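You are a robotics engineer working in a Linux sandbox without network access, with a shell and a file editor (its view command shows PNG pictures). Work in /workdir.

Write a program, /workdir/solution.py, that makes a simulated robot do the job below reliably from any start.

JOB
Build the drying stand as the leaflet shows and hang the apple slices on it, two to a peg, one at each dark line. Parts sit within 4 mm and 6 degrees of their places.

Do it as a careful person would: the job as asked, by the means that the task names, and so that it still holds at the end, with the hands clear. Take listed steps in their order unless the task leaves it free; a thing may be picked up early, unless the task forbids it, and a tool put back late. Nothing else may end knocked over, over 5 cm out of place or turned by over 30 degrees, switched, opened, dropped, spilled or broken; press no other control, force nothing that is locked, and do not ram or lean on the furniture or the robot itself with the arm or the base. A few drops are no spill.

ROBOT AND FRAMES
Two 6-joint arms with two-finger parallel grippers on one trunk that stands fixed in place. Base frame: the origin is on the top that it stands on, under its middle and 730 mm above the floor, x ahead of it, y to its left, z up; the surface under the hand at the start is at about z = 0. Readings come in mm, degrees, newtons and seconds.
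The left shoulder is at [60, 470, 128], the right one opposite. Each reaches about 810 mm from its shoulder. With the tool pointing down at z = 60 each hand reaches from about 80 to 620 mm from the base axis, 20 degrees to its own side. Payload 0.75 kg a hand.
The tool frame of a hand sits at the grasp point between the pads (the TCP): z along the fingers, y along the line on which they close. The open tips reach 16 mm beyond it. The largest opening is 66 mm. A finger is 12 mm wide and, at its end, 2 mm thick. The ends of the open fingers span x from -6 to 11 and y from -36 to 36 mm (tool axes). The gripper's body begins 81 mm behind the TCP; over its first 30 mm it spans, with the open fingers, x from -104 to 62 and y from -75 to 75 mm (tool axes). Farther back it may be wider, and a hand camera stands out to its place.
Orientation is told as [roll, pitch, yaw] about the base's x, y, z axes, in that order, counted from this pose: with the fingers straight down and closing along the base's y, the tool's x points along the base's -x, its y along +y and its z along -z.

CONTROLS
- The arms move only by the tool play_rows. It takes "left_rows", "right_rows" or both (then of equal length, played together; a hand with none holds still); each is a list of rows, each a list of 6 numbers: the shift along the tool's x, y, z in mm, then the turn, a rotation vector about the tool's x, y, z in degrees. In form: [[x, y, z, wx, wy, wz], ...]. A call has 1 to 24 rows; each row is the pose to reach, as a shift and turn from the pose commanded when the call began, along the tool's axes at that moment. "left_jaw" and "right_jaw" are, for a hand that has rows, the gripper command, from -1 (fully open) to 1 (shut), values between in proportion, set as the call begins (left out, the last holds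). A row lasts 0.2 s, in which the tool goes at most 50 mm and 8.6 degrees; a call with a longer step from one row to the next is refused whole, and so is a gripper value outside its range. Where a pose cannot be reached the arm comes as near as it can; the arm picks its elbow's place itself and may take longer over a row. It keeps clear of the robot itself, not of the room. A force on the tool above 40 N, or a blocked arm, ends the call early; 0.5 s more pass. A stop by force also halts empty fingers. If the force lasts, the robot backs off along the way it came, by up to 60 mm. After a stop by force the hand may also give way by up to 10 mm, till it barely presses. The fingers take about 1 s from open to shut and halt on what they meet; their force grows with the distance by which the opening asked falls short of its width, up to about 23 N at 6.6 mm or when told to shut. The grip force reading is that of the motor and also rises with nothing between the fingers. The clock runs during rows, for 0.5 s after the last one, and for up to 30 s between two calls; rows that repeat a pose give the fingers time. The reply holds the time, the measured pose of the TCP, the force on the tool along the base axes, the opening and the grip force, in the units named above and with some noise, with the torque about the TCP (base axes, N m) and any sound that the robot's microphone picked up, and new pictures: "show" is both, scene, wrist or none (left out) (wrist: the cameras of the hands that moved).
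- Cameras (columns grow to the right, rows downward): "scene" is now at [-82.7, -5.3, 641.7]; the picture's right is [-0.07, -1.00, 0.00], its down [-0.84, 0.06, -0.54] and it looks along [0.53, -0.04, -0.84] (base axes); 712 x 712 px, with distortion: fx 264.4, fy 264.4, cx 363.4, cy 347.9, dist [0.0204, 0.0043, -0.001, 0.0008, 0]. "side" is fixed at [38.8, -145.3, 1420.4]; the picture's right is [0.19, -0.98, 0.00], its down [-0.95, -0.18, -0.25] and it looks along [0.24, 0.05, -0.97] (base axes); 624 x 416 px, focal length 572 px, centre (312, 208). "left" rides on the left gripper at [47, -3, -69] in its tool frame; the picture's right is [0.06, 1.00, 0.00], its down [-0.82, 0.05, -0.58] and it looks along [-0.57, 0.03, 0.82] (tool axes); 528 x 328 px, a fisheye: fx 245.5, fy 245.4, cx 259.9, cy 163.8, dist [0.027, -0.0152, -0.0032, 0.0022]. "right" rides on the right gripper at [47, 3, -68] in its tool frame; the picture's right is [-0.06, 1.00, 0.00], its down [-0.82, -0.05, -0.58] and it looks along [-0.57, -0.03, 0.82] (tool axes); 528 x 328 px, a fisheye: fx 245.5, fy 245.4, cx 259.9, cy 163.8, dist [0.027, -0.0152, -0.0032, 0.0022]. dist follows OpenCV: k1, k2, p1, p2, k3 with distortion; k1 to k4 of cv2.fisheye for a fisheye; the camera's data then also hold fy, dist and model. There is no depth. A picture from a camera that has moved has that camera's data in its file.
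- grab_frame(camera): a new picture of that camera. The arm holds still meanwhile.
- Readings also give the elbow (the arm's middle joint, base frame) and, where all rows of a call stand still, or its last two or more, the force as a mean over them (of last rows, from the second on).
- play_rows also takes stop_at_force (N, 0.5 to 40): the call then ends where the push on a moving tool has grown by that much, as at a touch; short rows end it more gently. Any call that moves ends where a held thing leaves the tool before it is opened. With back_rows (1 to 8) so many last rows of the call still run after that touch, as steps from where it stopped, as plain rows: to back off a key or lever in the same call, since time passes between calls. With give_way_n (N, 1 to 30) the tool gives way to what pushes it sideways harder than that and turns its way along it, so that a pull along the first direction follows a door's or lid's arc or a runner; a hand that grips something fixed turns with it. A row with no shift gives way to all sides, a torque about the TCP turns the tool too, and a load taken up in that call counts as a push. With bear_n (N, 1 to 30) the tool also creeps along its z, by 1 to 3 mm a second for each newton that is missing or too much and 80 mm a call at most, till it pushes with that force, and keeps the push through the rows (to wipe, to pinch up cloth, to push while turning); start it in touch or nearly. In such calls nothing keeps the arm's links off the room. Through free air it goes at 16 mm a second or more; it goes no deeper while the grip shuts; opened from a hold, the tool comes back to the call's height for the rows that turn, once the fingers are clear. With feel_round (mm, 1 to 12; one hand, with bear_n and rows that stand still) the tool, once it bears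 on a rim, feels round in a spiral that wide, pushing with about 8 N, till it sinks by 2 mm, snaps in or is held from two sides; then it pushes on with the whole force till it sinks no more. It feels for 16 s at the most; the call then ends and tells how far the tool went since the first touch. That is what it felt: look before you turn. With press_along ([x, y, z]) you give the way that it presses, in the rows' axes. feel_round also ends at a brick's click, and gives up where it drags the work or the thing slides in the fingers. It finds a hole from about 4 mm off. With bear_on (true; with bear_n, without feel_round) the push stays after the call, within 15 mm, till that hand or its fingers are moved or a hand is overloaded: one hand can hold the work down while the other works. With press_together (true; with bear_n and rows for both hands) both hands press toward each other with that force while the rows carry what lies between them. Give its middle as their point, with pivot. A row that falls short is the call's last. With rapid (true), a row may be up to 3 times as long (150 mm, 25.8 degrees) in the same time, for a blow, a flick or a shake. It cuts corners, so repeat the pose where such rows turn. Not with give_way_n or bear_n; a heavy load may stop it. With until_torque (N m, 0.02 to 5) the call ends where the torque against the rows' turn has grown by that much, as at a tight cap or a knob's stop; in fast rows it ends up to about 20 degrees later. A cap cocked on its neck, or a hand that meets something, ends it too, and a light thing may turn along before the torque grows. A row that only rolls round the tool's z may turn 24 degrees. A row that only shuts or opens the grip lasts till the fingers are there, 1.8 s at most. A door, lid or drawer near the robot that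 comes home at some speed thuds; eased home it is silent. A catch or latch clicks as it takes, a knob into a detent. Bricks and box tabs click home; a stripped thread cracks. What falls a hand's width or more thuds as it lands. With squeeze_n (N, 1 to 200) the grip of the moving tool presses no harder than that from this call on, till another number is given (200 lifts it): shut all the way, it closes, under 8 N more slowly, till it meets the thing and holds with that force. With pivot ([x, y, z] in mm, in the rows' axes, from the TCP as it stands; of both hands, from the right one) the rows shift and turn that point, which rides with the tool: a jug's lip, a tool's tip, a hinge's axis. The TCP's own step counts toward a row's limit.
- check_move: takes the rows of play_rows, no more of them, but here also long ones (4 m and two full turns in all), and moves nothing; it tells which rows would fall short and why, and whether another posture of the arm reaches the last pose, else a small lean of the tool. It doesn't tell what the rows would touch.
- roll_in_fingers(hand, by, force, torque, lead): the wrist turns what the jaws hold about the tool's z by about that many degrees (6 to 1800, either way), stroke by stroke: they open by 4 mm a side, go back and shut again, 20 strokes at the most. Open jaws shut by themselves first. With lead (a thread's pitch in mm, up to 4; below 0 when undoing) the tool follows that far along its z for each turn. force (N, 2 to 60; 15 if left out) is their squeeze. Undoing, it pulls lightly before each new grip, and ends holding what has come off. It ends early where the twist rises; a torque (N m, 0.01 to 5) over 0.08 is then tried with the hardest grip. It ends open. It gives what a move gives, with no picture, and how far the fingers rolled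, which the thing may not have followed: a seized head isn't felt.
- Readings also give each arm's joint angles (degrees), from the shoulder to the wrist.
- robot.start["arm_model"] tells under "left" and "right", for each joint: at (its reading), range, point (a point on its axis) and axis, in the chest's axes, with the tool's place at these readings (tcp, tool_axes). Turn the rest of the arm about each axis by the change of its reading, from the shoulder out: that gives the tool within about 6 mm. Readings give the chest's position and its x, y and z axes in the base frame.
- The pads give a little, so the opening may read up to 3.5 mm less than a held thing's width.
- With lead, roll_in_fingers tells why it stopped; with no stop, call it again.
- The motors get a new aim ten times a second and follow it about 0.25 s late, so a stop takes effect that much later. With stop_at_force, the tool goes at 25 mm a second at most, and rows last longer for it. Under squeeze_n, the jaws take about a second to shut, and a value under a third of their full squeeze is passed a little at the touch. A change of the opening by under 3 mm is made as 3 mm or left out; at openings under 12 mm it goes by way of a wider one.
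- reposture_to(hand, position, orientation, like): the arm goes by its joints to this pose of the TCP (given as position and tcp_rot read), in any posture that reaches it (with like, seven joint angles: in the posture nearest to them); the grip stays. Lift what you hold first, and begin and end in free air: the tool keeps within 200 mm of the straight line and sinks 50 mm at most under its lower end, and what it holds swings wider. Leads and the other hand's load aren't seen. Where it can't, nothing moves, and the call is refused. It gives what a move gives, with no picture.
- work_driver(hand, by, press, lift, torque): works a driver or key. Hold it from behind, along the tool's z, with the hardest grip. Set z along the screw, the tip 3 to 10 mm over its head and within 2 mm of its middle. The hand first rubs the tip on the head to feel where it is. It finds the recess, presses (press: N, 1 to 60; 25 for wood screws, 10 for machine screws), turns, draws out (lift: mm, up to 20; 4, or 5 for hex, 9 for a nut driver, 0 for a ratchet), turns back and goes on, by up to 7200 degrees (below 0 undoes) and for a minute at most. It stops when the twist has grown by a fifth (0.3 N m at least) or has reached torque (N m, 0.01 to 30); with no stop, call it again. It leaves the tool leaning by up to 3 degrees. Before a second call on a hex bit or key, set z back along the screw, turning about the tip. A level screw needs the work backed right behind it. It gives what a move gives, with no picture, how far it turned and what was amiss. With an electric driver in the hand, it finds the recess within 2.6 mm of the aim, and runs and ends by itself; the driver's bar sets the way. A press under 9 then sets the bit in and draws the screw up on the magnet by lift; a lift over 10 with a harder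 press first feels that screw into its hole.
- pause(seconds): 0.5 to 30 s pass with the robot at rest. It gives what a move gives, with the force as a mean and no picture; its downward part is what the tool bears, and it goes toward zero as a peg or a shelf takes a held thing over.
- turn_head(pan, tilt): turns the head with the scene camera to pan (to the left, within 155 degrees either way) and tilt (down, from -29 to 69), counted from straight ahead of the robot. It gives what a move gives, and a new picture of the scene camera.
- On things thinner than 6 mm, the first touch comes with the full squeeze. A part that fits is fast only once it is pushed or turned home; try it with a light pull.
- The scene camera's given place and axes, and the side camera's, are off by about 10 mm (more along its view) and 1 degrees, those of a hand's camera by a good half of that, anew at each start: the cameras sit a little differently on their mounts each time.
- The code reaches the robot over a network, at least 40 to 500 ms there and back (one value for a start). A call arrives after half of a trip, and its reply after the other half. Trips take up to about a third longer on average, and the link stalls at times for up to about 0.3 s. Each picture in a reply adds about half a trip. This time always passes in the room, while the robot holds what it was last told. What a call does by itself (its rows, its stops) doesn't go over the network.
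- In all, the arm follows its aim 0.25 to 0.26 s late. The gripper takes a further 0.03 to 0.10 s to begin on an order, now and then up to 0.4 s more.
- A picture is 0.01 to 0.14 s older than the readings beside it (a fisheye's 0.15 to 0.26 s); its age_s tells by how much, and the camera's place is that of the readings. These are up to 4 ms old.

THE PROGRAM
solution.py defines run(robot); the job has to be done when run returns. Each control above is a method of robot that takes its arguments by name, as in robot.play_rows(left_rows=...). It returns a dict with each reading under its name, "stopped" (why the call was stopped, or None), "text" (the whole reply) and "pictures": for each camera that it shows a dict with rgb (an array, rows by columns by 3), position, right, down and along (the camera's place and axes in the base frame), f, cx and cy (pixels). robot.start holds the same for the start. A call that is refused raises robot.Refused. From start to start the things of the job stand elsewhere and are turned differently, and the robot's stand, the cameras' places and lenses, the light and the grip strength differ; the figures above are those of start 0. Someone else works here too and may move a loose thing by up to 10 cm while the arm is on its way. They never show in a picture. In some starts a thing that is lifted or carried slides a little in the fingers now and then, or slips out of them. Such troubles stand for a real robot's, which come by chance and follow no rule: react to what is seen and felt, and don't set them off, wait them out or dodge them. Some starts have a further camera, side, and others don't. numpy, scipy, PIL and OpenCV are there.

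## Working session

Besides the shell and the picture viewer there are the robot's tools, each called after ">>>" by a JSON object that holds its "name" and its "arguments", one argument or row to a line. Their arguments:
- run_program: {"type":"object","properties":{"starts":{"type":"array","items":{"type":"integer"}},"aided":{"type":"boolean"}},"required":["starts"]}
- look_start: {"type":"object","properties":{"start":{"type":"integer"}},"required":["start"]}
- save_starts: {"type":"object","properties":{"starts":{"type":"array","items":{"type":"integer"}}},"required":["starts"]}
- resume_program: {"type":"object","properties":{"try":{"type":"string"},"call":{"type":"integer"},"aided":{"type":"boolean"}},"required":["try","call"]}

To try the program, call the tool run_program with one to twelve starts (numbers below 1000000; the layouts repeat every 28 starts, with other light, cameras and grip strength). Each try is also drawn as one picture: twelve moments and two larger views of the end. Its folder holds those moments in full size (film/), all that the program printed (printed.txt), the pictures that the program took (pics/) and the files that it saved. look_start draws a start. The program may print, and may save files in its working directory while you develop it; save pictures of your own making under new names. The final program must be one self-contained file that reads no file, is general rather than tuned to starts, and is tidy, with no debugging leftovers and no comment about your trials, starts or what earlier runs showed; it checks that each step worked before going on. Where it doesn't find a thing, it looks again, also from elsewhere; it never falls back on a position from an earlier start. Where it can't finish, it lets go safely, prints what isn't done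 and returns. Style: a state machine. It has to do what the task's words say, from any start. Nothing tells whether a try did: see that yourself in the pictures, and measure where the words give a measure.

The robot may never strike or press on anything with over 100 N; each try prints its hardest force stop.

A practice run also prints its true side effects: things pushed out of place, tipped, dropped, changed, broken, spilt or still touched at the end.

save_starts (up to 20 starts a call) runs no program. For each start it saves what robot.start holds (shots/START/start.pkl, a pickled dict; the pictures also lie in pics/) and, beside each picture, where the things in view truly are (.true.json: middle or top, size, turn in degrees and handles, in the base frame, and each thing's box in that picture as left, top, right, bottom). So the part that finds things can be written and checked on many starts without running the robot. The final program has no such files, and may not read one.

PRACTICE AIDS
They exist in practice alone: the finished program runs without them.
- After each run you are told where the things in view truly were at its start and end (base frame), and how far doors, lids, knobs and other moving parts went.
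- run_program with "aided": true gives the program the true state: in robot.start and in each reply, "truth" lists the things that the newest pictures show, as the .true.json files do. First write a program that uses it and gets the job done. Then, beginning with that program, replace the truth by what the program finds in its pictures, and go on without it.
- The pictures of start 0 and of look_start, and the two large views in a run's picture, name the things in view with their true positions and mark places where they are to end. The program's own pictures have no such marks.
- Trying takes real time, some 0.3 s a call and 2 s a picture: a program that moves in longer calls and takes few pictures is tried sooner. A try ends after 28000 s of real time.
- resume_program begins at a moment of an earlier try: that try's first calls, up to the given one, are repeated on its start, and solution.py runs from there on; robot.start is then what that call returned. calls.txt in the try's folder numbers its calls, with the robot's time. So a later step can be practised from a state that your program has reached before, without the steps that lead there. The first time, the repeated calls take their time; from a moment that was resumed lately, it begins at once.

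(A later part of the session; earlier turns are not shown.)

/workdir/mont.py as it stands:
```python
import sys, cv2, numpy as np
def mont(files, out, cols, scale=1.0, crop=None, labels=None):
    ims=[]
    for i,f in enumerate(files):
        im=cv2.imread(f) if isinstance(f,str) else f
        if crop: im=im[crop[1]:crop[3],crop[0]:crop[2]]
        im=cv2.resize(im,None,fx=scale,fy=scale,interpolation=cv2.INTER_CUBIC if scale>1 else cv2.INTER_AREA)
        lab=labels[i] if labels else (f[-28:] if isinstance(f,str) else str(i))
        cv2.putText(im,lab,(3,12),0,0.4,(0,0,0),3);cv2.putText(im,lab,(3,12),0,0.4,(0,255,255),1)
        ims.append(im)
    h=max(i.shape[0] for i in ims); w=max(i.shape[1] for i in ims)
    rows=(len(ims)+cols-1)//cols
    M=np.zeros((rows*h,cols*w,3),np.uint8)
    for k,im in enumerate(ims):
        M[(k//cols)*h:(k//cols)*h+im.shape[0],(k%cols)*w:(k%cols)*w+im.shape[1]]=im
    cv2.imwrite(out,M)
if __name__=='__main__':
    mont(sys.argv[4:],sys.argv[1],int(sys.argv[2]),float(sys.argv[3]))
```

View /workdir/v/a.png

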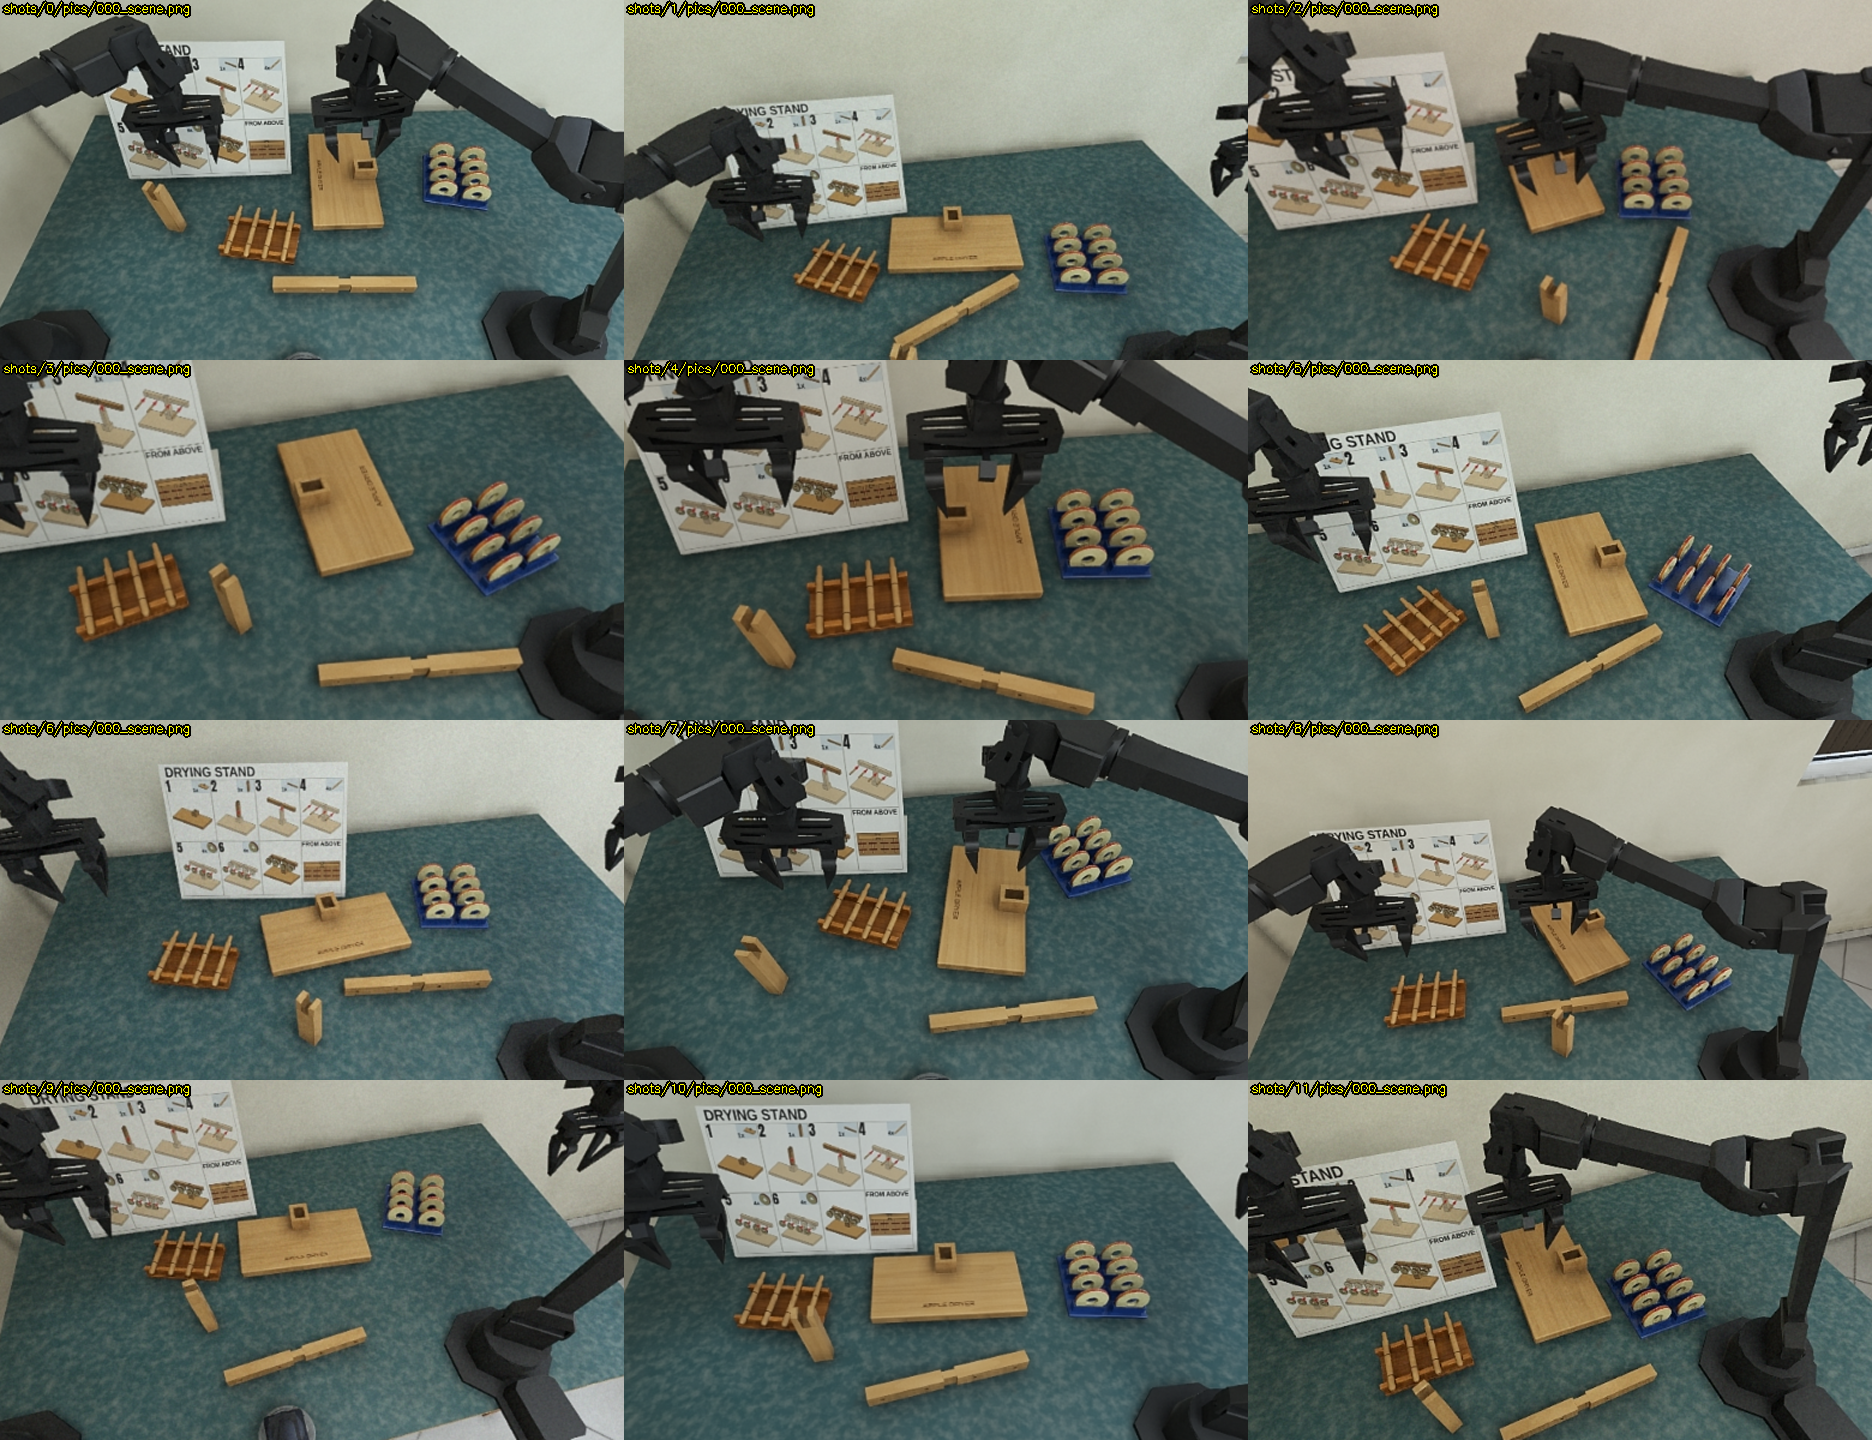

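View /workdir/v/b.png

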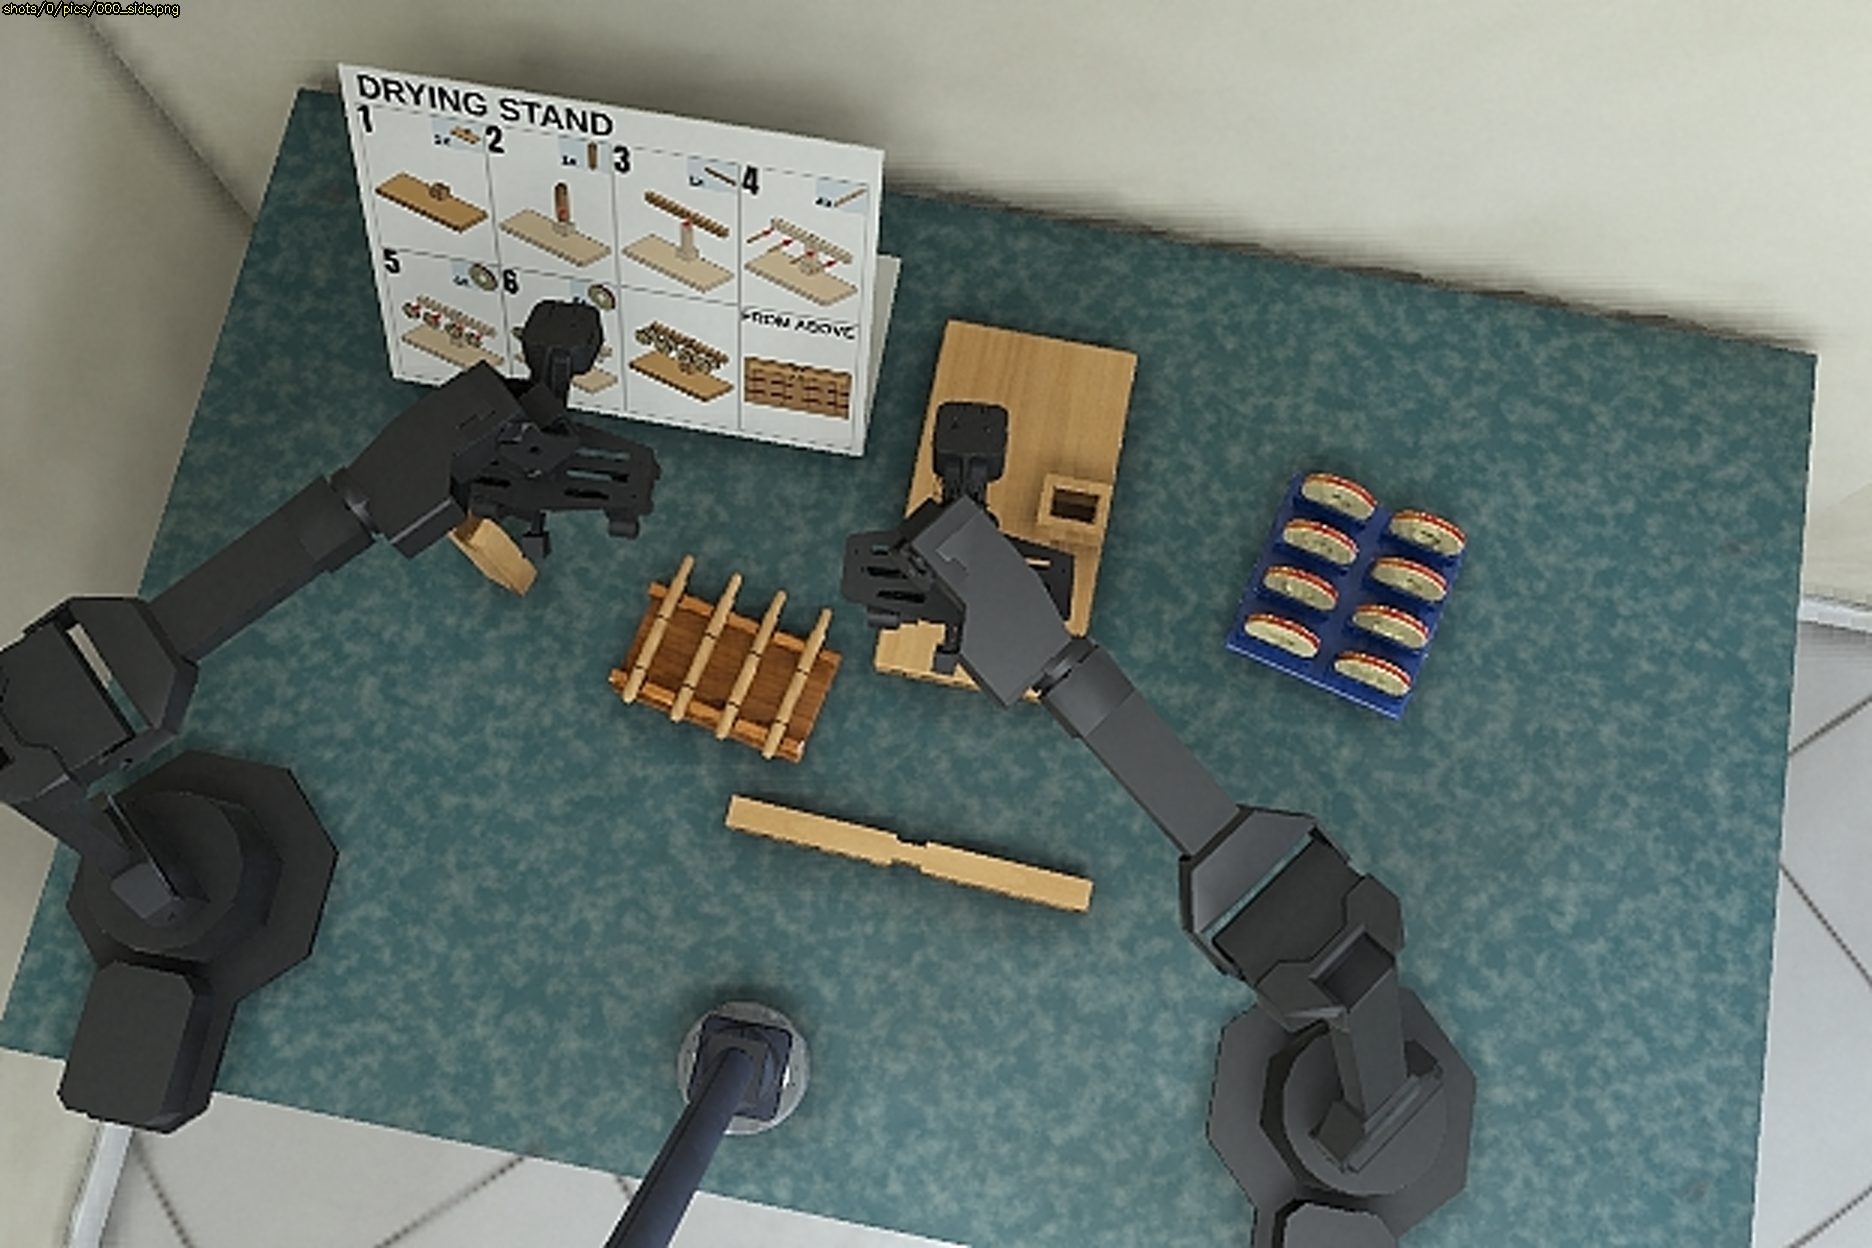

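```bash
cd /workdir; python3 -c "
from mont import *
mont([f'shots/{i}/pics/000_scene.png' for i in range(12,28)],'v/a.png',4,0.7)
"
python3 - <<'E'
import pickle,numpy as np,json
np.set_printoptions(precision=2,suppress=True,linewidth=200)
for i in range(0,40,1):
    s=pickle.load(open(f'/workdir/shots/{i}/start.pkl','rb'))
    p=s['pictures']
    am=s['arm_model']
    print(i,list(p.keys())[3:],p['scene']['rgb'].shape[:2],p['scene']['position'],p['scene']['f'],s['head pan, tilt'],'|',p['left']['rgb'].shape[:2],p['left']['f'],p['left'].get('model'),p['right']['f'],'|',am['left']['point'][1],am['right']['point'][1],s['chest position'],s['left_position'],s['right_position'])
for i in [10,16]:
    for c in ['scene','side','left','right']:
        for t in json.load(open(f'/workdir/shots/{i}/pics/000_{c}.true.json'))['things']:
            if t['name'] in('leaflet','slice rack'): print(t)
E
```

```text
0 ['side'] (712, 712) [-82.7  -5.3 641.7] 264.4 [-3.9, 57.6] | (328, 528) 245.5 fisheye 245.5 | [60.0, 470.0, 0.0] [60.0, -470.0, 0.0] [0.0, -0.1, 127.9] [372.5, 188.5, 217.7] [333.7, -111.4, 254.4]
1 ['side'] (712, 712) [-73.7 -13.1 653.3] 279.0 [-8.6, 49.5] | (328, 528) 245.5 fisheye 245.5 | [60.0, 470.0, 0.0] [60.0, -470.0, 0.0] [-0.1, -0.2, 128.1] [360.9, 210.0, 216.9] [360.0, -674.1, 202.8]
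2 ['side'] (712, 712) [-86.9 -20.2 640.2] 293.2 [-15.5, 58.8] | (328, 528) 245.5 fisheye 245.5 | [60.0, 470.0, 0.0] [60.0, -470.0, 0.0] [-0.0, -0.1, 128.0] [317.6, 156.1, 275.0] [268.8, -101.3, 217.9]
3 ['side'] (712, 712) [-87.7 -16.3 638.3] 367.8 [-12.7, 60.1] | (328, 528) 245.5 fisheye 245.5 | [60.0, 470.0, 0.0] [60.0, -470.0, 0.0] [-0.0, -0.3, 128.1] [297.9, 190.6, 262.6] [366.0, -665.1, 207.7]
4 ['side'] (712, 712) [-83.4  -6.2 641.2] 358.7 [-4.6, 58.0] | (328, 528) 245.5 fisheye 245.5 | [60.0, 470.0, 0.0] [60.0, -470.0, 0.0] [-0.0, -0.2, 127.9] [302.2, 185.2, 278.5] [278.6, -72.3, 270.8]
5 ['side'] (712, 712) [-80.9 -20.7 646.3] 297.6 [-14.6, 54.2] | (328, 528) 245.5 fisheye 245.5 | [60.0, 470.0, 0.0] [60.0, -470.0, 0.0] [-0.1, -0.0, 128.1] [355.1, 220.7, 240.5] [364.3, -668.6, 234.5]
6 ['side'] (712, 712) [-78.5 -12.8 647.2] 289.9 [-8.9, 53.6] | (328, 528) 245.5 fisheye 245.5 | [60.0, 470.0, 0.0] [60.0, -470.0, 0.0] [-0.1, 0.0, 128.1] [395.1, 301.0, 252.3] [368.7, -660.2, 205.7]
7 ['side'] (712, 712) [-87.2  -9.9 637.8] 309.7 [-7.8, 60.5] | (328, 528) 245.5 fisheye 245.5 | [60.0, 470.0, 0.0] [60.0, -470.0, 0.0] [0.0, 0.2, 127.9] [319.2, 150.4, 217.4] [320.2, -147.6, 217.7]
8 ['side'] (712, 712) [-75.6 -19.2 652.3] 262.1 [-12.9, 50.2] | (328, 528) 245.5 fisheye 245.5 | [60.0, 470.0, 0.0] [60.0, -470.0, 0.0] [0.0, 0.1, 127.9] [363.9, 205.5, 217.6] [335.3, -107.0, 242.5]
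9 ['side'] (712, 712) [-89.8 -18.1 636.9] 264.4 [-14.5, 61.2] | (328, 528) 245.5 fisheye 245.5 | [60.0, 470.0, 0.0] [60.0, -470.0, 0.0] [0.0, 0.0, 128.3] [339.7, 244.2, 255.0] [352.9, -684.1, 204.7]
10 ['side'] (712, 712) [-80.1 -10.9 645.2] 313.7 [-7.8, 55.1] | (328, 528) 245.5 fisheye 245.5 | [60.0, 470.0, 0.0] [60.0, -470.0, 0.0] [0.1, 0.0, 128.1] [316.8, 273.9, 276.6] [387.2, -626.3, 207.1]
11 ['side'] (712, 712) [-86.8 -26.6 642.1] 295.1 [-20.0, 57.3] | (328, 528) 245.5 fisheye 245.5 | [60.0, 470.0, 0.0] [60.0, -470.0, 0.0] [-0.0, 0.0, 128.0] [314.1, 162.9, 286.7] [333.9, -109.5, 217.0]
12 ['side'] (712, 712) [-99.7 -18.9 629.4] 265.7 [-17.4, 67.6] | (328, 528) 245.5 fisheye 245.5 | [60.0, 470.0, 0.0] [60.0, -470.0, 0.0] [0.0, -0.0, 128.3] [330.6, 124.4, 248.3] [321.8, -143.4, 216.6]
13 ['side'] (712, 712) [-85.1 -20.2 641.7] 308.5 [-15.1, 57.5] | (328, 528) 245.5 fisheye 245.5 | [60.0, 470.0, 0.0] [60.0, -470.0, 0.0] [-0.0, 0.3, 127.9] [339.8, 244.5, 267.3] [361.1, -672.8, 208.0]
14 ['side'] (712, 712) [-76.3 -22.7 652.7] 308.0 [-15.2, 49.9] | (328, 528) 245.5 fisheye 245.5 | [60.0, 470.0, 0.0] [60.0, -470.0, 0.0] [-0.1, 0.0, 128.0] [311.4, 168.3, 268.8] [328.2, -126.0, 254.2]
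15 ['side'] (712, 712) [-79.2 -21.6 648.6] 326.9 [-14.9, 52.7] | (328, 528) 245.5 fisheye 245.5 | [60.0, 470.0, 0.0] [60.0, -470.0, 0.0] [-0.1, 0.1, 128.0] [310.2, 170.5, 277.4] [326.2, -131.6, 265.2]
16 ['side'] (712, 712) [-98.8   4.8 628.2] 342.0 [4.4, 68.8] | (328, 528) 245.5 fisheye 245.5 | [60.0, 470.0, 0.0] [60.0, -470.0, 0.0] [0.0, -0.0, 128.1] [308.9, 337.4, 255.8] [394.4, -470.2, 202.1]
17 ['side'] (712, 712) [-79.  -13.7 646.9] 354.6 [-9.6, 53.9] | (328, 528) 245.5 fisheye 245.5 | [60.0, 470.0, 0.0] [60.0, -470.0, 0.0] [-0.1, 0.0, 128.0] [435.6, 350.4, 217.1] [369.8, -658.8, 208.2]
18 ['side'] (712, 712) [-73.9 -23.2 656. ] 326.0 [-15.1, 47.7] | (328, 528) 245.5 fisheye 245.5 | [60.0, 470.0, 0.0] [60.0, -470.0, 0.0] [0.2, -0.1, 127.8] [349.7, 228.6, 217.5] [361.7, -671.4, 207.0]
19 ['side'] (712, 712) [-73.7 -13.7 653.6] 271.7 [-9.0, 49.3] | (328, 528) 245.5 fisheye 245.5 | [60.0, 470.0, 0.0] [60.0, -470.0, 0.0] [-0.1, -0.1, 128.1] [369.6, 193.5, 217.4] [325.4, -135.2, 263.3]
20 ['side'] (712, 712) [-76.7 -13.7 649.6] 328.8 [-9.4, 52.0] | (328, 528) 245.5 fisheye 245.5 | [60.0, 470.0, 0.0] [60.0, -470.0, 0.0] [-0.1, 0.0, 128.0] [294.4, 197.5, 300.5] [381.2, -638.9, 208.6]
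21 ['side'] (712, 712) [-88.7 -14.9 637.3] 293.9 [-11.8, 61.0] | (328, 528) 245.5 fisheye 245.5 | [60.0, 470.0, 0.0] [60.0, -470.0, 0.0] [0.0, -0.1, 127.8] [326.0, 136.2, 216.0] [345.5, -694.3, 206.1]
22 ['side'] (712, 712) [-74.  -26.5 657.2] 359.6 [-17.1, 47.0] | (328, 528) 245.5 fisheye 245.5 | [60.0, 470.0, 0.0] [60.0, -470.0, 0.0] [-0.0, 0.1, 127.9] [317.3, 155.2, 217.5] [330.0, -122.5, 217.5]
23 ['side'] (712, 712) [-83.  -23.8 645.1] 284.0 [-17.1, 55.1] | (328, 528) 245.5 fisheye 245.5 | [60.0, 470.0, 0.0] [60.0, -470.0, 0.0] [-0.2, 0.2, 128.0] [355.3, 219.1, 218.2] [332.9, -113.1, 216.6]
24 ['side'] (712, 712) [-89.7 -14.9 636.4] 261.8 [-11.9, 61.7] | (328, 528) 245.5 fisheye 245.5 | [60.0, 470.0, 0.0] [60.0, -470.0, 0.0] [-0.1, 0.1, 127.9] [291.8, 200.6, 313.6] [342.8, -77.0, 216.5]
25 ['side'] (712, 712) [-88.4 -17.9 638.2] 335.8 [-14.0, 60.2] | (328, 528) 245.5 fisheye 245.5 | [60.0, 470.0, 0.0] [60.0, -470.0, 0.0] [-0.1, -0.0, 128.2] [313.2, 164.8, 242.0] [319.2, -148.9, 217.4]
26 ['side'] (712, 712) [-86.6 -20.  640.4] 311.6 [-15.2, 58.6] | (328, 528) 245.5 fisheye 245.5 | [60.0, 470.0, 0.0] [60.0, -470.0, 0.0] [-0.0, 0.0, 128.1] [324.5, 140.5, 241.4] [328.6, -128.4, 260.1]
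27 ['side'] (712, 712) [-98.4  -7.2 628.6] 276.1 [-6.6, 68.4] | (328, 528) 245.5 fisheye 245.5 | [60.0, 470.0, 0.0] [60.0, -470.0, 0.0] [-0.0, 0.1, 128.2] [354.6, 409.1, 292.1] [394.4, -469.4, 202.1]
28 ['side'] (712, 712) [-82.8  -8.  641.9] 350.4 [-5.9, 57.4] | (328, 528) 245.5 fisheye 245.5 | [60.0, 470.0, 0.0] [60.0, -470.0, 0.0] [-0.1, 0.0, 128.1] [260.0, 127.6, 290.8] [324.3, -137.4, 270.3]
29 ['side'] (712, 712) [-78.6 -19.4 648.6] 333.3 [-13.5, 52.6] | (328, 528) 245.5 fisheye 245.5 | [60.0, 470.0, 0.0] [60.0, -470.0, 0.0] [0.1, -0.1, 128.0] [370.5, 191.7, 216.5] [340.8, -83.8, 215.3]
30 ['side'] (712, 712) [-86.4 -21.1 632.4] 318.6 [-16.0, 60.5] | (328, 528) 245.5 fisheye 245.5 | [60.0, 470.0, 0.0] [60.0, -470.0, 0.0] [0.2, -0.2, 128.0] [315.4, 160.3, 248.7] [270.6, -97.6, 266.3]
31 ['side'] (712, 712) [-78.6 -18.9 648.6] 374.6 [-13.1, 52.7] | (328, 528) 245.5 fisheye 245.5 | [60.0, 470.0, 0.0] [60.0, -470.0, 0.0] [-0.0, 0.2, 128.1] [283.1, 212.2, 311.5] [365.9, -665.2, 207.6]
32 ['side'] (712, 712) [-81.4 -16.6 644.7] 274.7 [-11.9, 55.4] | (328, 528) 245.5 fisheye 245.5 | [60.0, 470.0, 0.0] [60.0, -470.0, 0.0] [0.0, -0.0, 128.1] [366.7, 200.4, 217.8] [332.8, -114.3, 217.3]
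33 ['side'] (712, 712) [-91.5 -14.6 634.8] 292.2 [-12.1, 62.9] | (328, 528) 245.5 fisheye 245.5 | [60.0, 470.0, 0.0] [60.0, -470.0, 0.0] [-0.1, 0.1, 128.1] [392.3, 258.5, 217.6] [363.9, -668.2, 206.6]
34 ['side'] (712, 712) [-70.  -18.1 660.1] 261.9 [-11.4, 45.2] | (328, 528) 245.5 fisheye 245.5 | [60.0, 470.0, 0.0] [60.0, -470.0, 0.0] [0.2, 0.1, 127.9] [308.0, 174.6, 270.8] [368.8, -660.2, 205.2]
35 ['side'] (712, 712) [-79.4  -6.8 641.1] 328.2 [-4.8, 56.2] | (328, 528) 245.5 fisheye 245.5 | [60.0, 470.0, 0.0] [60.0, -470.0, 0.0] [-0.1, -0.1, 128.0] [321.1, 145.9, 217.1] [315.9, -156.7, 217.6]
36 ['side'] (712, 712) [-78.8 -20.4 648.7] 311.7 [-14.1, 52.6] | (328, 528) 245.5 fisheye 245.5 | [60.0, 470.0, 0.0] [60.0, -470.0, 0.0] [-0.1, -0.1, 127.9] [361.4, 210.2, 217.4] [333.1, -112.4, 217.3]
37 ['side'] (712, 712) [-88.5 -16.  637.7] 360.4 [-12.6, 60.6] | (328, 528) 245.5 fisheye 245.5 | [60.0, 470.0, 0.0] [60.0, -470.0, 0.0] [-0.0, -0.3, 127.8] [319.8, 151.6, 268.5] [353.0, -684.2, 205.5]
38 ['side'] (712, 712) [-79.2 -14.5 646.8] 264.4 [-10.1, 53.9] | (328, 528) 245.5 fisheye 245.5 | [60.0, 470.0, 0.0] [60.0, -470.0, 0.0] [0.1, 0.1, 128.0] [414.0, 397.0, 242.4] [387.3, -626.4, 206.9]
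39 ['side'] (712, 712) [-85.8 -20.6 641.3] 263.2 [-15.4, 57.9] | (328, 528) 245.5 fisheye 245.5 | [60.0, 470.0, 0.0] [60.0, -470.0, 0.0] [0.0, 0.2, 127.9] [370.1, 192.8, 217.7] [263.3, -117.5, 275.3]
{'name': 'slice rack', 'centre': [408.0, -422.0, 12.0], 'size': [160.0, 170.0, 24.0], 'yaw': -99.0, 'tilt': 0, 'foot_top_z': [0.0, 24.0], 'box': [460, 294, 536, 349]}
{'name': 'slice rack', 'centre': [408.0, -422.0, 12.0], 'size': [160.0, 170.0, 24.0], 'yaw': -99.0, 'tilt': 0, 'foot_top_z': [0.0, 24.0], 'box': [171, 294, 252, 377]}
{'name': 'slice rack', 'centre': [408.0, -422.0, 12.0], 'size': [160.0, 170.0, 24.0], 'yaw': -99.0, 'tilt': 0, 'foot_top_z': [0.0, 24.0], 'box': [-21, 93, 0, 145]}
{'name': 'slice rack', 'centre': [408.0, -422.0, 12.0], 'size': [160.0, 170.0, 24.0], 'yaw': -99.0, 'tilt': 0, 'foot_top_z': [0.0, 24.0], 'box': [333, -10, 485, 144]}
{'name': 'leaflet', 'centre': [484.0, 383.0, 133.0], 'size': [420.0, 193.0, 265.0], 'yaw': -97.0, 'tilt': 0, 'foot_top_z': [0.0, 265.0], 'box': [38, 35, 311, 251]}
{'name': 'leaflet', 'centre': [484.0, 383.0, 133.0], 'size': [420.0, 193.0, 265.0], 'yaw': -97.0, 'tilt': 0, 'foot_top_z': [0.0, 265.0], 'box': [88, 85, 283, 179]}
{'name': 'leaflet', 'centre': [484.0, 383.0, 133.0], 'size': [420.0, 193.0, 265.0], 'yaw': -97.0, 'tilt': 0, 'foot_top_z': [0.0, 265.0], 'box': [103, 93, 434, 340]}
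{'name': 'leaflet', 'centre': [484.0, 383.0, 133.0], 'size': [420.0, 193.0, 265.0], 'yaw': -97.0, 'tilt': 0, 'foot_top_z': [0.0, 265.0], 'box': [534, 147, 541, 165]}
```

View /workdir/v/a.png

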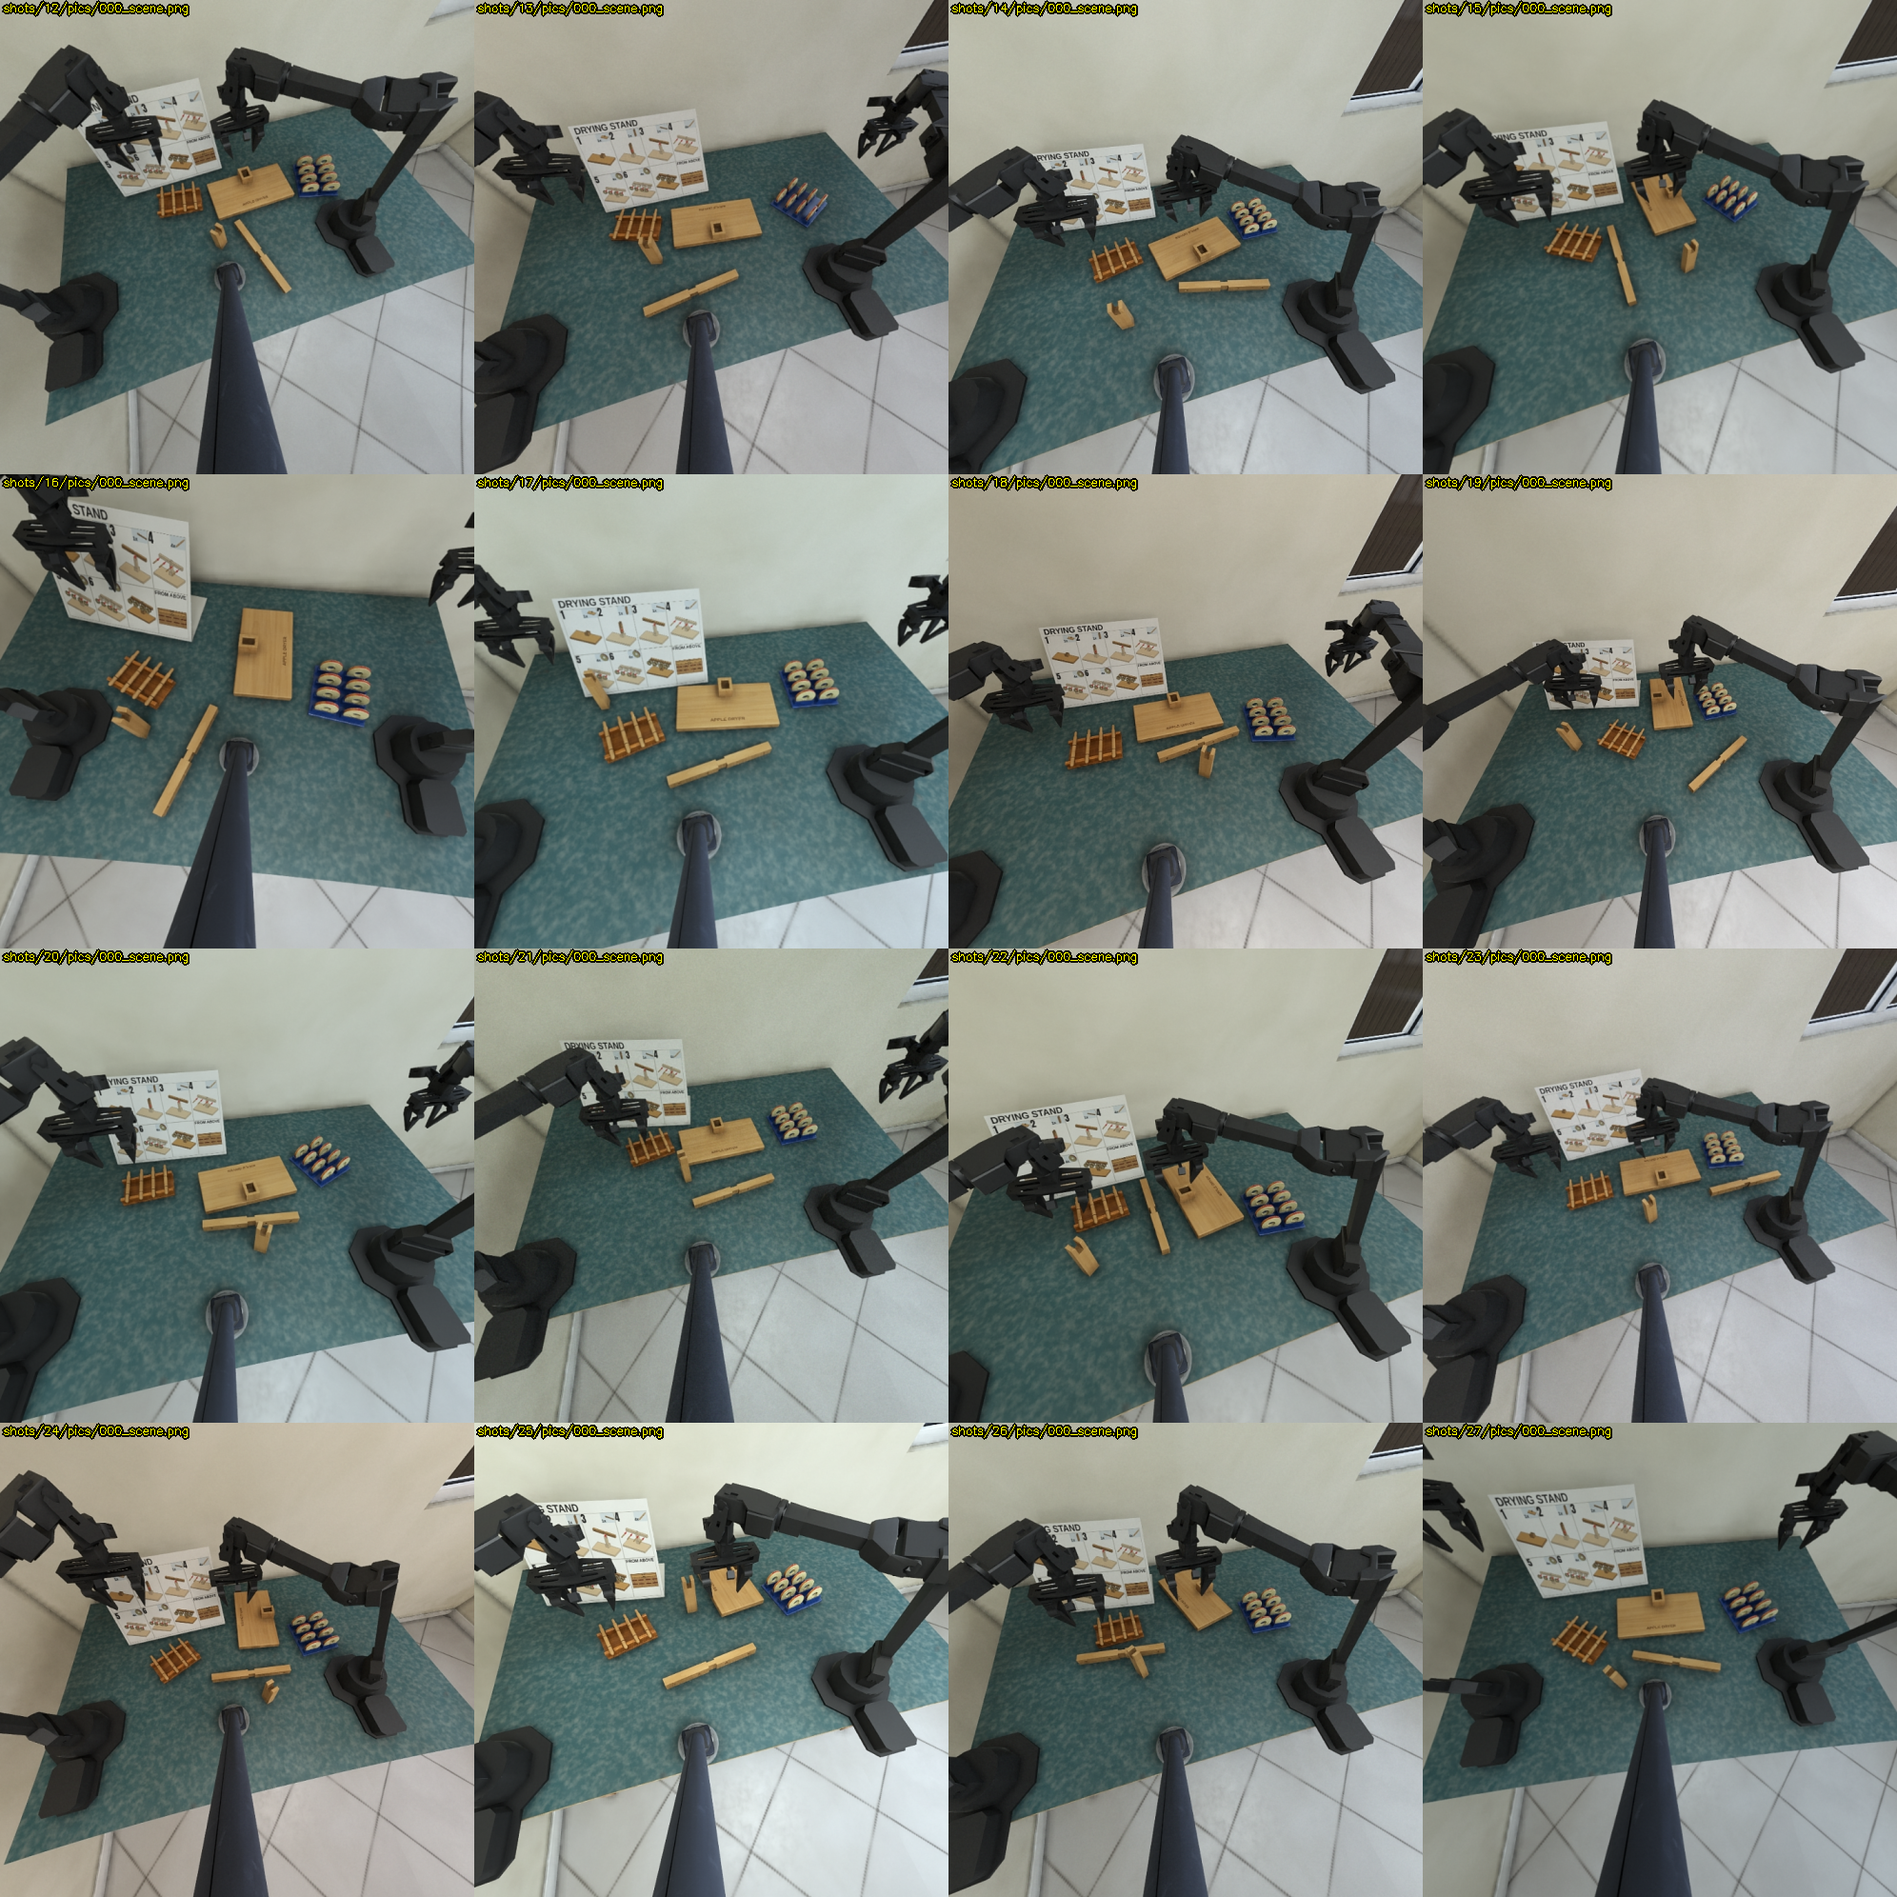

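>>> {"name": "look_start", "arguments": {
  "start": 6
}}

```text
clock: 0.0
left_position: [395.1, 301.0, 252.3]
left_tcp_rot: [0.5, 1.1, -0.1]
left_wrist_force: [-0.4, 0.1, -0.3]
left_torque: [0.0, -0.01, -0.01]
left_grip_width: 66.1
left_grasp_force: 0.2
left_joint angles: [26.7, 4.1, 0.0, 80.4, 0.1, 96.8, 26.6]
left_elbow: [131.9, 434.0, 422.9]
right_position: [368.7, -660.2, 205.7]
right_tcp_rot: [0.7, 1.4, -0.2]
right_wrist_force: [0.0, 0.0, 0.9]
right_torque: [0.04, 0.04, 0.03]
right_grip_width: 66.1
right_grasp_force: 0.0
right_joint angles: [-31.6, 1.8, 0.0, 92.2, -0.1, 87.7, -31.4]
right_elbow: [119.0, -505.9, 426.0]
chest position: [-0.1, 0.0, 128.1]
chest axes: [[1.0, 0.0, 0.0], [0.0, 1.0, 0.0], [0.0, 0.0, 1.0]]
head pan, tilt: [-8.9, 53.6]
pictures: runs/003_start6/pics/000_scene.png, runs/003_start6/pics/000_right.png, runs/003_start6/pics/000_left.png, runs/003_start6/pics/000_side.png
```

```bash
cd /workdir; mkdir -p dev; cat > dev/base.py <<'E'
import numpy as np, pickle
from scipy.spatial.transform import Rotation as Rot
R0=np.diag([-1.,1,-1])
def rpy(r): return Rot.from_euler('xyz',r,degrees=True).as_matrix()@R0
def T(R,p):
    M=np.eye(4);M[:3,:3]=R;M[:3,3]=p;return M
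def inv(M): return T(M[:3,:3].T,-M[:3,:3].T@M[:3,3])
def pose(r,h): return T(rpy(r[h+'_tcp_rot']),r[h+'_position'])
def rv(R): return Rot.from_matrix(R).as_rotvec()
def ex(v): return Rot.from_rotvec(v).as_matrix()
class X:
    def __init__(s,robot):
        s.r=robot; s.last=robot.start; s.log=[('start',{},s.strip(robot.start))]
        s.cmd={h:pose(s.last,h) for h in('left','right')}
    def strip(s,r): return {k:v for k,v in r.items()}
    def call(s,name,**k):
        r=getattr(s.r,name)(**k); s.log.append((name,k,s.strip(r)))
        if 'left_position' in r: s.last=r
        return r
    def go(s,h,M,step=35,ang=7,hold=0,**k):
        A=s.cmd[h]; D=inv(A)@M; w=rv(D[:3,:3])
        n=int(max(1,np.ceil(np.linalg.norm(D[:3,3])/step),np.ceil(np.degrees(np.linalg.norm(w))/ang)))
        P=[A@T(ex(w*i/n),D[:3,3]*i/n) for i in range(1,n+1)]+[M]*hold
        while P:
            part,P=P[:24],P[24:]
            rows=[]
            for Q in part:
                E=inv(s.cmd[h])@Q; rows.append([*map(float,E[:3,3]),*map(float,np.degrees(rv(E[:3,:3])))])
            kk=dict(k)
            if P: kk.pop('show',None)
            r=s.call('play_rows',**{h+'_rows':rows},**kk)
            s.cmd[h]=part[-1]
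            if r['stopped']: print('STOP',r['stopped']);break
        return r
    def save(s,n='log.pkl'): pickle.dump(s.log,open(n,'wb'))
def camlook(eye,target,up,h):
    """tool pose with the camera at eye, looking at target; picture's up = up"""
    sg=1 if h=='left' else -1
    C=np.array([[0.06*sg,1,0],[-0.82,0.05*sg,-0.58],[-0.57,0.03*sg,0.82]]).T
    u,_,vt=np.linalg.svd(C);C=u@vt
    a=np.array(target,float)-eye;a/=np.linalg.norm(a)
    d=-np.array(up,float);d-=a*(a@d);d/=np.linalg.norm(d)
    return T(np.c_[np.cross(d,a),d,a],eye)@inv(T(C,[47,-3*sg,-69]))
E
cat > solution.py <<'E'
import sys,os
sys.path.insert(0,'/workdir/dev')
from base import *
def run(robot):
    print(os.getcwd(),[a for a in dir(robot) if not a.startswith('_')])
    x=X(robot)
    for y in (330,230,130):
        for xx,z in((500,260),(460,150)):
            r=x.go('left',T(rpy([0,-50,0]),[xx,y,z]),hold=2,show='wrist')
            print(r['left_position'],r['left_tcp_rot'])
    print(r['text']); print(r.keys()); print(r.get('truth'))
    r=x.call('check_move',left_rows=[[0,0,100,0,0,0],[0,0,800,0,0,0]])
    print(r)
    x.save()
E
```

```text
(no output)
```

>>> {"name": "run_program", "arguments": {
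  "starts": [6],
  "aided": true
}}

```text
start 6: the program ran to its end; ended at 12 s after 7 calls; force stops 0; side effects: none; picture: runs/004_start6/film.png
truly, at the start (base frame, mm): drying stand foot middle [444.0, -126.0, 29.0], turned -84.0 degrees; forked mast middle [198.0, -37.0, 73.0], turned 137.0 degrees; cross bar middle [276.0, -271.0, 15.0], turned 85.0 degrees; drying peg middle [424.0, 249.0, 27.0], turned -105.0 degrees; cored apple slice middle [441.0, -377.0, 38.0], turned -100.0 degrees; cored apple slice middle [428.0, -456.0, 38.0], turned -100.0 degrees; drying peg middle [412.0, 206.0, 27.0], turned -105.0 degrees; cored apple slice middle [485.0, -384.0, 38.0], turned -100.0 degrees; cored apple slice middle [471.0, -463.0, 38.0], turned -100.0 degrees; drying peg middle [402.0, 167.0, 27.0], turned -105.0 degrees; cored apple slice middle [528.0, -392.0, 38.0], turned -100.0 degrees; cored apple slice middle [515.0, -470.0, 38.0], turned -100.0 degrees; drying peg middle [391.0, 127.0, 27.0], turned -105.0 degrees; cored apple slice middle [572.0, -399.0, 38.0], turned -100.0 degrees; cored apple slice middle [558.0, -478.0, 38.0], turned -100.0 degrees; peg rest middle [398.0, 190.0, 14.0], turned -105.0 degrees
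truly, at the end (base frame, mm): drying stand foot middle [444.0, -126.0, 29.0], turned -84.0 degrees; forked mast middle [198.0, -37.0, 73.0], turned 137.0 degrees; cross bar middle [276.0, -271.0, 15.0], turned 85.0 degrees; drying peg middle [424.0, 249.0, 27.0], turned -105.0 degrees; cored apple slice middle [441.0, -377.0, 38.0], turned -100.0 degrees; cored apple slice middle [428.0, -456.0, 38.0], turned -100.0 degrees; drying peg middle [412.0, 206.0, 27.0], turned -105.0 degrees; cored apple slice middle [485.0, -384.0, 38.0], turned -100.0 degrees; cored apple slice middle [471.0, -463.0, 38.0], turned -100.0 degrees; drying peg middle [402.0, 167.0, 27.0], turned -105.0 degrees; cored apple slice middle [528.0, -392.0, 38.0], turned -100.0 degrees; cored apple slice middle [515.0, -470.0, 38.0], turned -100.0 degrees; drying peg middle [391.0, 127.0, 27.0], turned -105.0 degrees; cored apple slice middle [572.0, -399.0, 38.0], turned -100.0 degrees; cored apple slice middle [558.0, -478.0, 38.0], turned -100.0 degrees; peg rest middle [398.0, 190.0, 14.0], turned -105.0 degrees
t pose from here)', 'left hand would fall short': 'row 2 (row 2: joint 2 at its end (1 is at the shoulder); short by 495.0 mm and 0.0 degrees; no clear posture reaches the last pose from here)', 'truth': [{'name': 'drying stand foot', 'centre': [444.0, -126.0, 29.0], 'size': [320.0, 170.0, 58.0], 'yaw': -84.0, 'tilt': 0, 'foot_top_z': [0.0, 58.0]}, {'name': 'forked mast', 'centre': [198.0, -37.0, 73.0], 'size': [24.0, 36.0, 145.0], 'yaw': 137.0, 'tilt': 0, 'foot_top_z': [0.0, 145.0]}, {'name': 'cross bar', 'centre': [276.0, -271.0, 15.0], 'size': [300.0, 24.0, 30.0], 'yaw': 85.0, 'tilt': 0, 'foot_top_z': [0.0, 30.0]}, {'name': 'drying peg', 'centre': [424.0, 249.0, 27.0], 'size': [11.0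, 11.0, 134.0], 'yaw': -105.0, 'tilt': 90, 'foot_top_z': [21.0, 34.0]}, {'name': 'cored apple slice', 'centre': [441.0, -377.0, 38.0], 'size': [62.0, 62.0, 8.0], 'yaw': -100.0, 'tilt': 90, 'foot_top_z': [0.0, 76.0]}, {'name': 'cored apple slice', 'centre': [428.0, -456.0, 38.0], 'size': [62.0, 62.0, 8.0], 'yaw': -100.0, 'tilt': 90, 'foot_top_z': [0.0, 76.0]}, {'name': 'drying peg', 'centre': [412.0, 206.0, 27.0], 'size': [11.0, 11.0, 134.0], 'yaw': -105.0, 'tilt': 90, 'foot_top_z': [21.0, 34.0]}, {'name': 'cored apple slice', 'centre': [485.0, -384.0, 38.0], 'size': [62.0, 62.0, 8.0], 'yaw': -100.0, 'tilt': 90, 'foot_top_z': [0.0, 76.0]}, {'name': 'cored apple slice', 'centre': [471.0, -463.0, 38.0], 'size': [62.0, 62.0, 8.0], 'yaw': -100.0, 'tilt': 90, 'foot_top_z': [0.0, 76.0]}, {'name': 'drying peg', 'centre': [402.0, 167.0, 27.0], 'size': [11.0, 11.0, 134.0], 'yaw': -105.0, 'tilt': 90, 'foot_top_z': [21.0, 34.0]}, {'name': 'cored apple slice', 'centre': [528.0, -392.0, 38.0], 'size': [62.0, 62.0, 8.0], 'yaw': -100.0, 'tilt': 90, 'foot_top_z': [0.0, 76.0]}, {'name': 'cored apple slice', 'centre': [515.0, -470.0, 38.0], 'size': [62.0, 62.0, 8.0], 'yaw': -100.0, 'tilt': 90, 'foot_top_z': [0.0, 76.0]}, {'name': 'drying peg', 'centre': [391.0, 127.0, 27.0], 'size': [11.0, 11.0, 134.0], 'yaw': -105.0, 'tilt': 90, 'foot_top_z': [21.0, 34.0]}, {'name': 'cored apple slice', 'centre': [572.0, -399.0, 38.0], 'size': [62.0, 62.0, 8.0], 'yaw': -100.0, 'tilt': 90, 'foot_top_z': [0.0, 76.0]}, {'name': 'cored apple slice', 'centre': [558.0, -478.0, 38.0], 'size': [62.0, 62.0, 8.0], 'yaw': -100.0, 'tilt': 90, 'foot_top_z': [0.0, 76.0]}, {'name': 'peg rest', 'centre': [398.0, 190.0, 14.0], 'size': [170.0, 100.0, 28.0], 'yaw': -105.0, 'tilt': 0, 'foot_top_z': [0.0, 28.0]}], 'pictures':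 {}}
```

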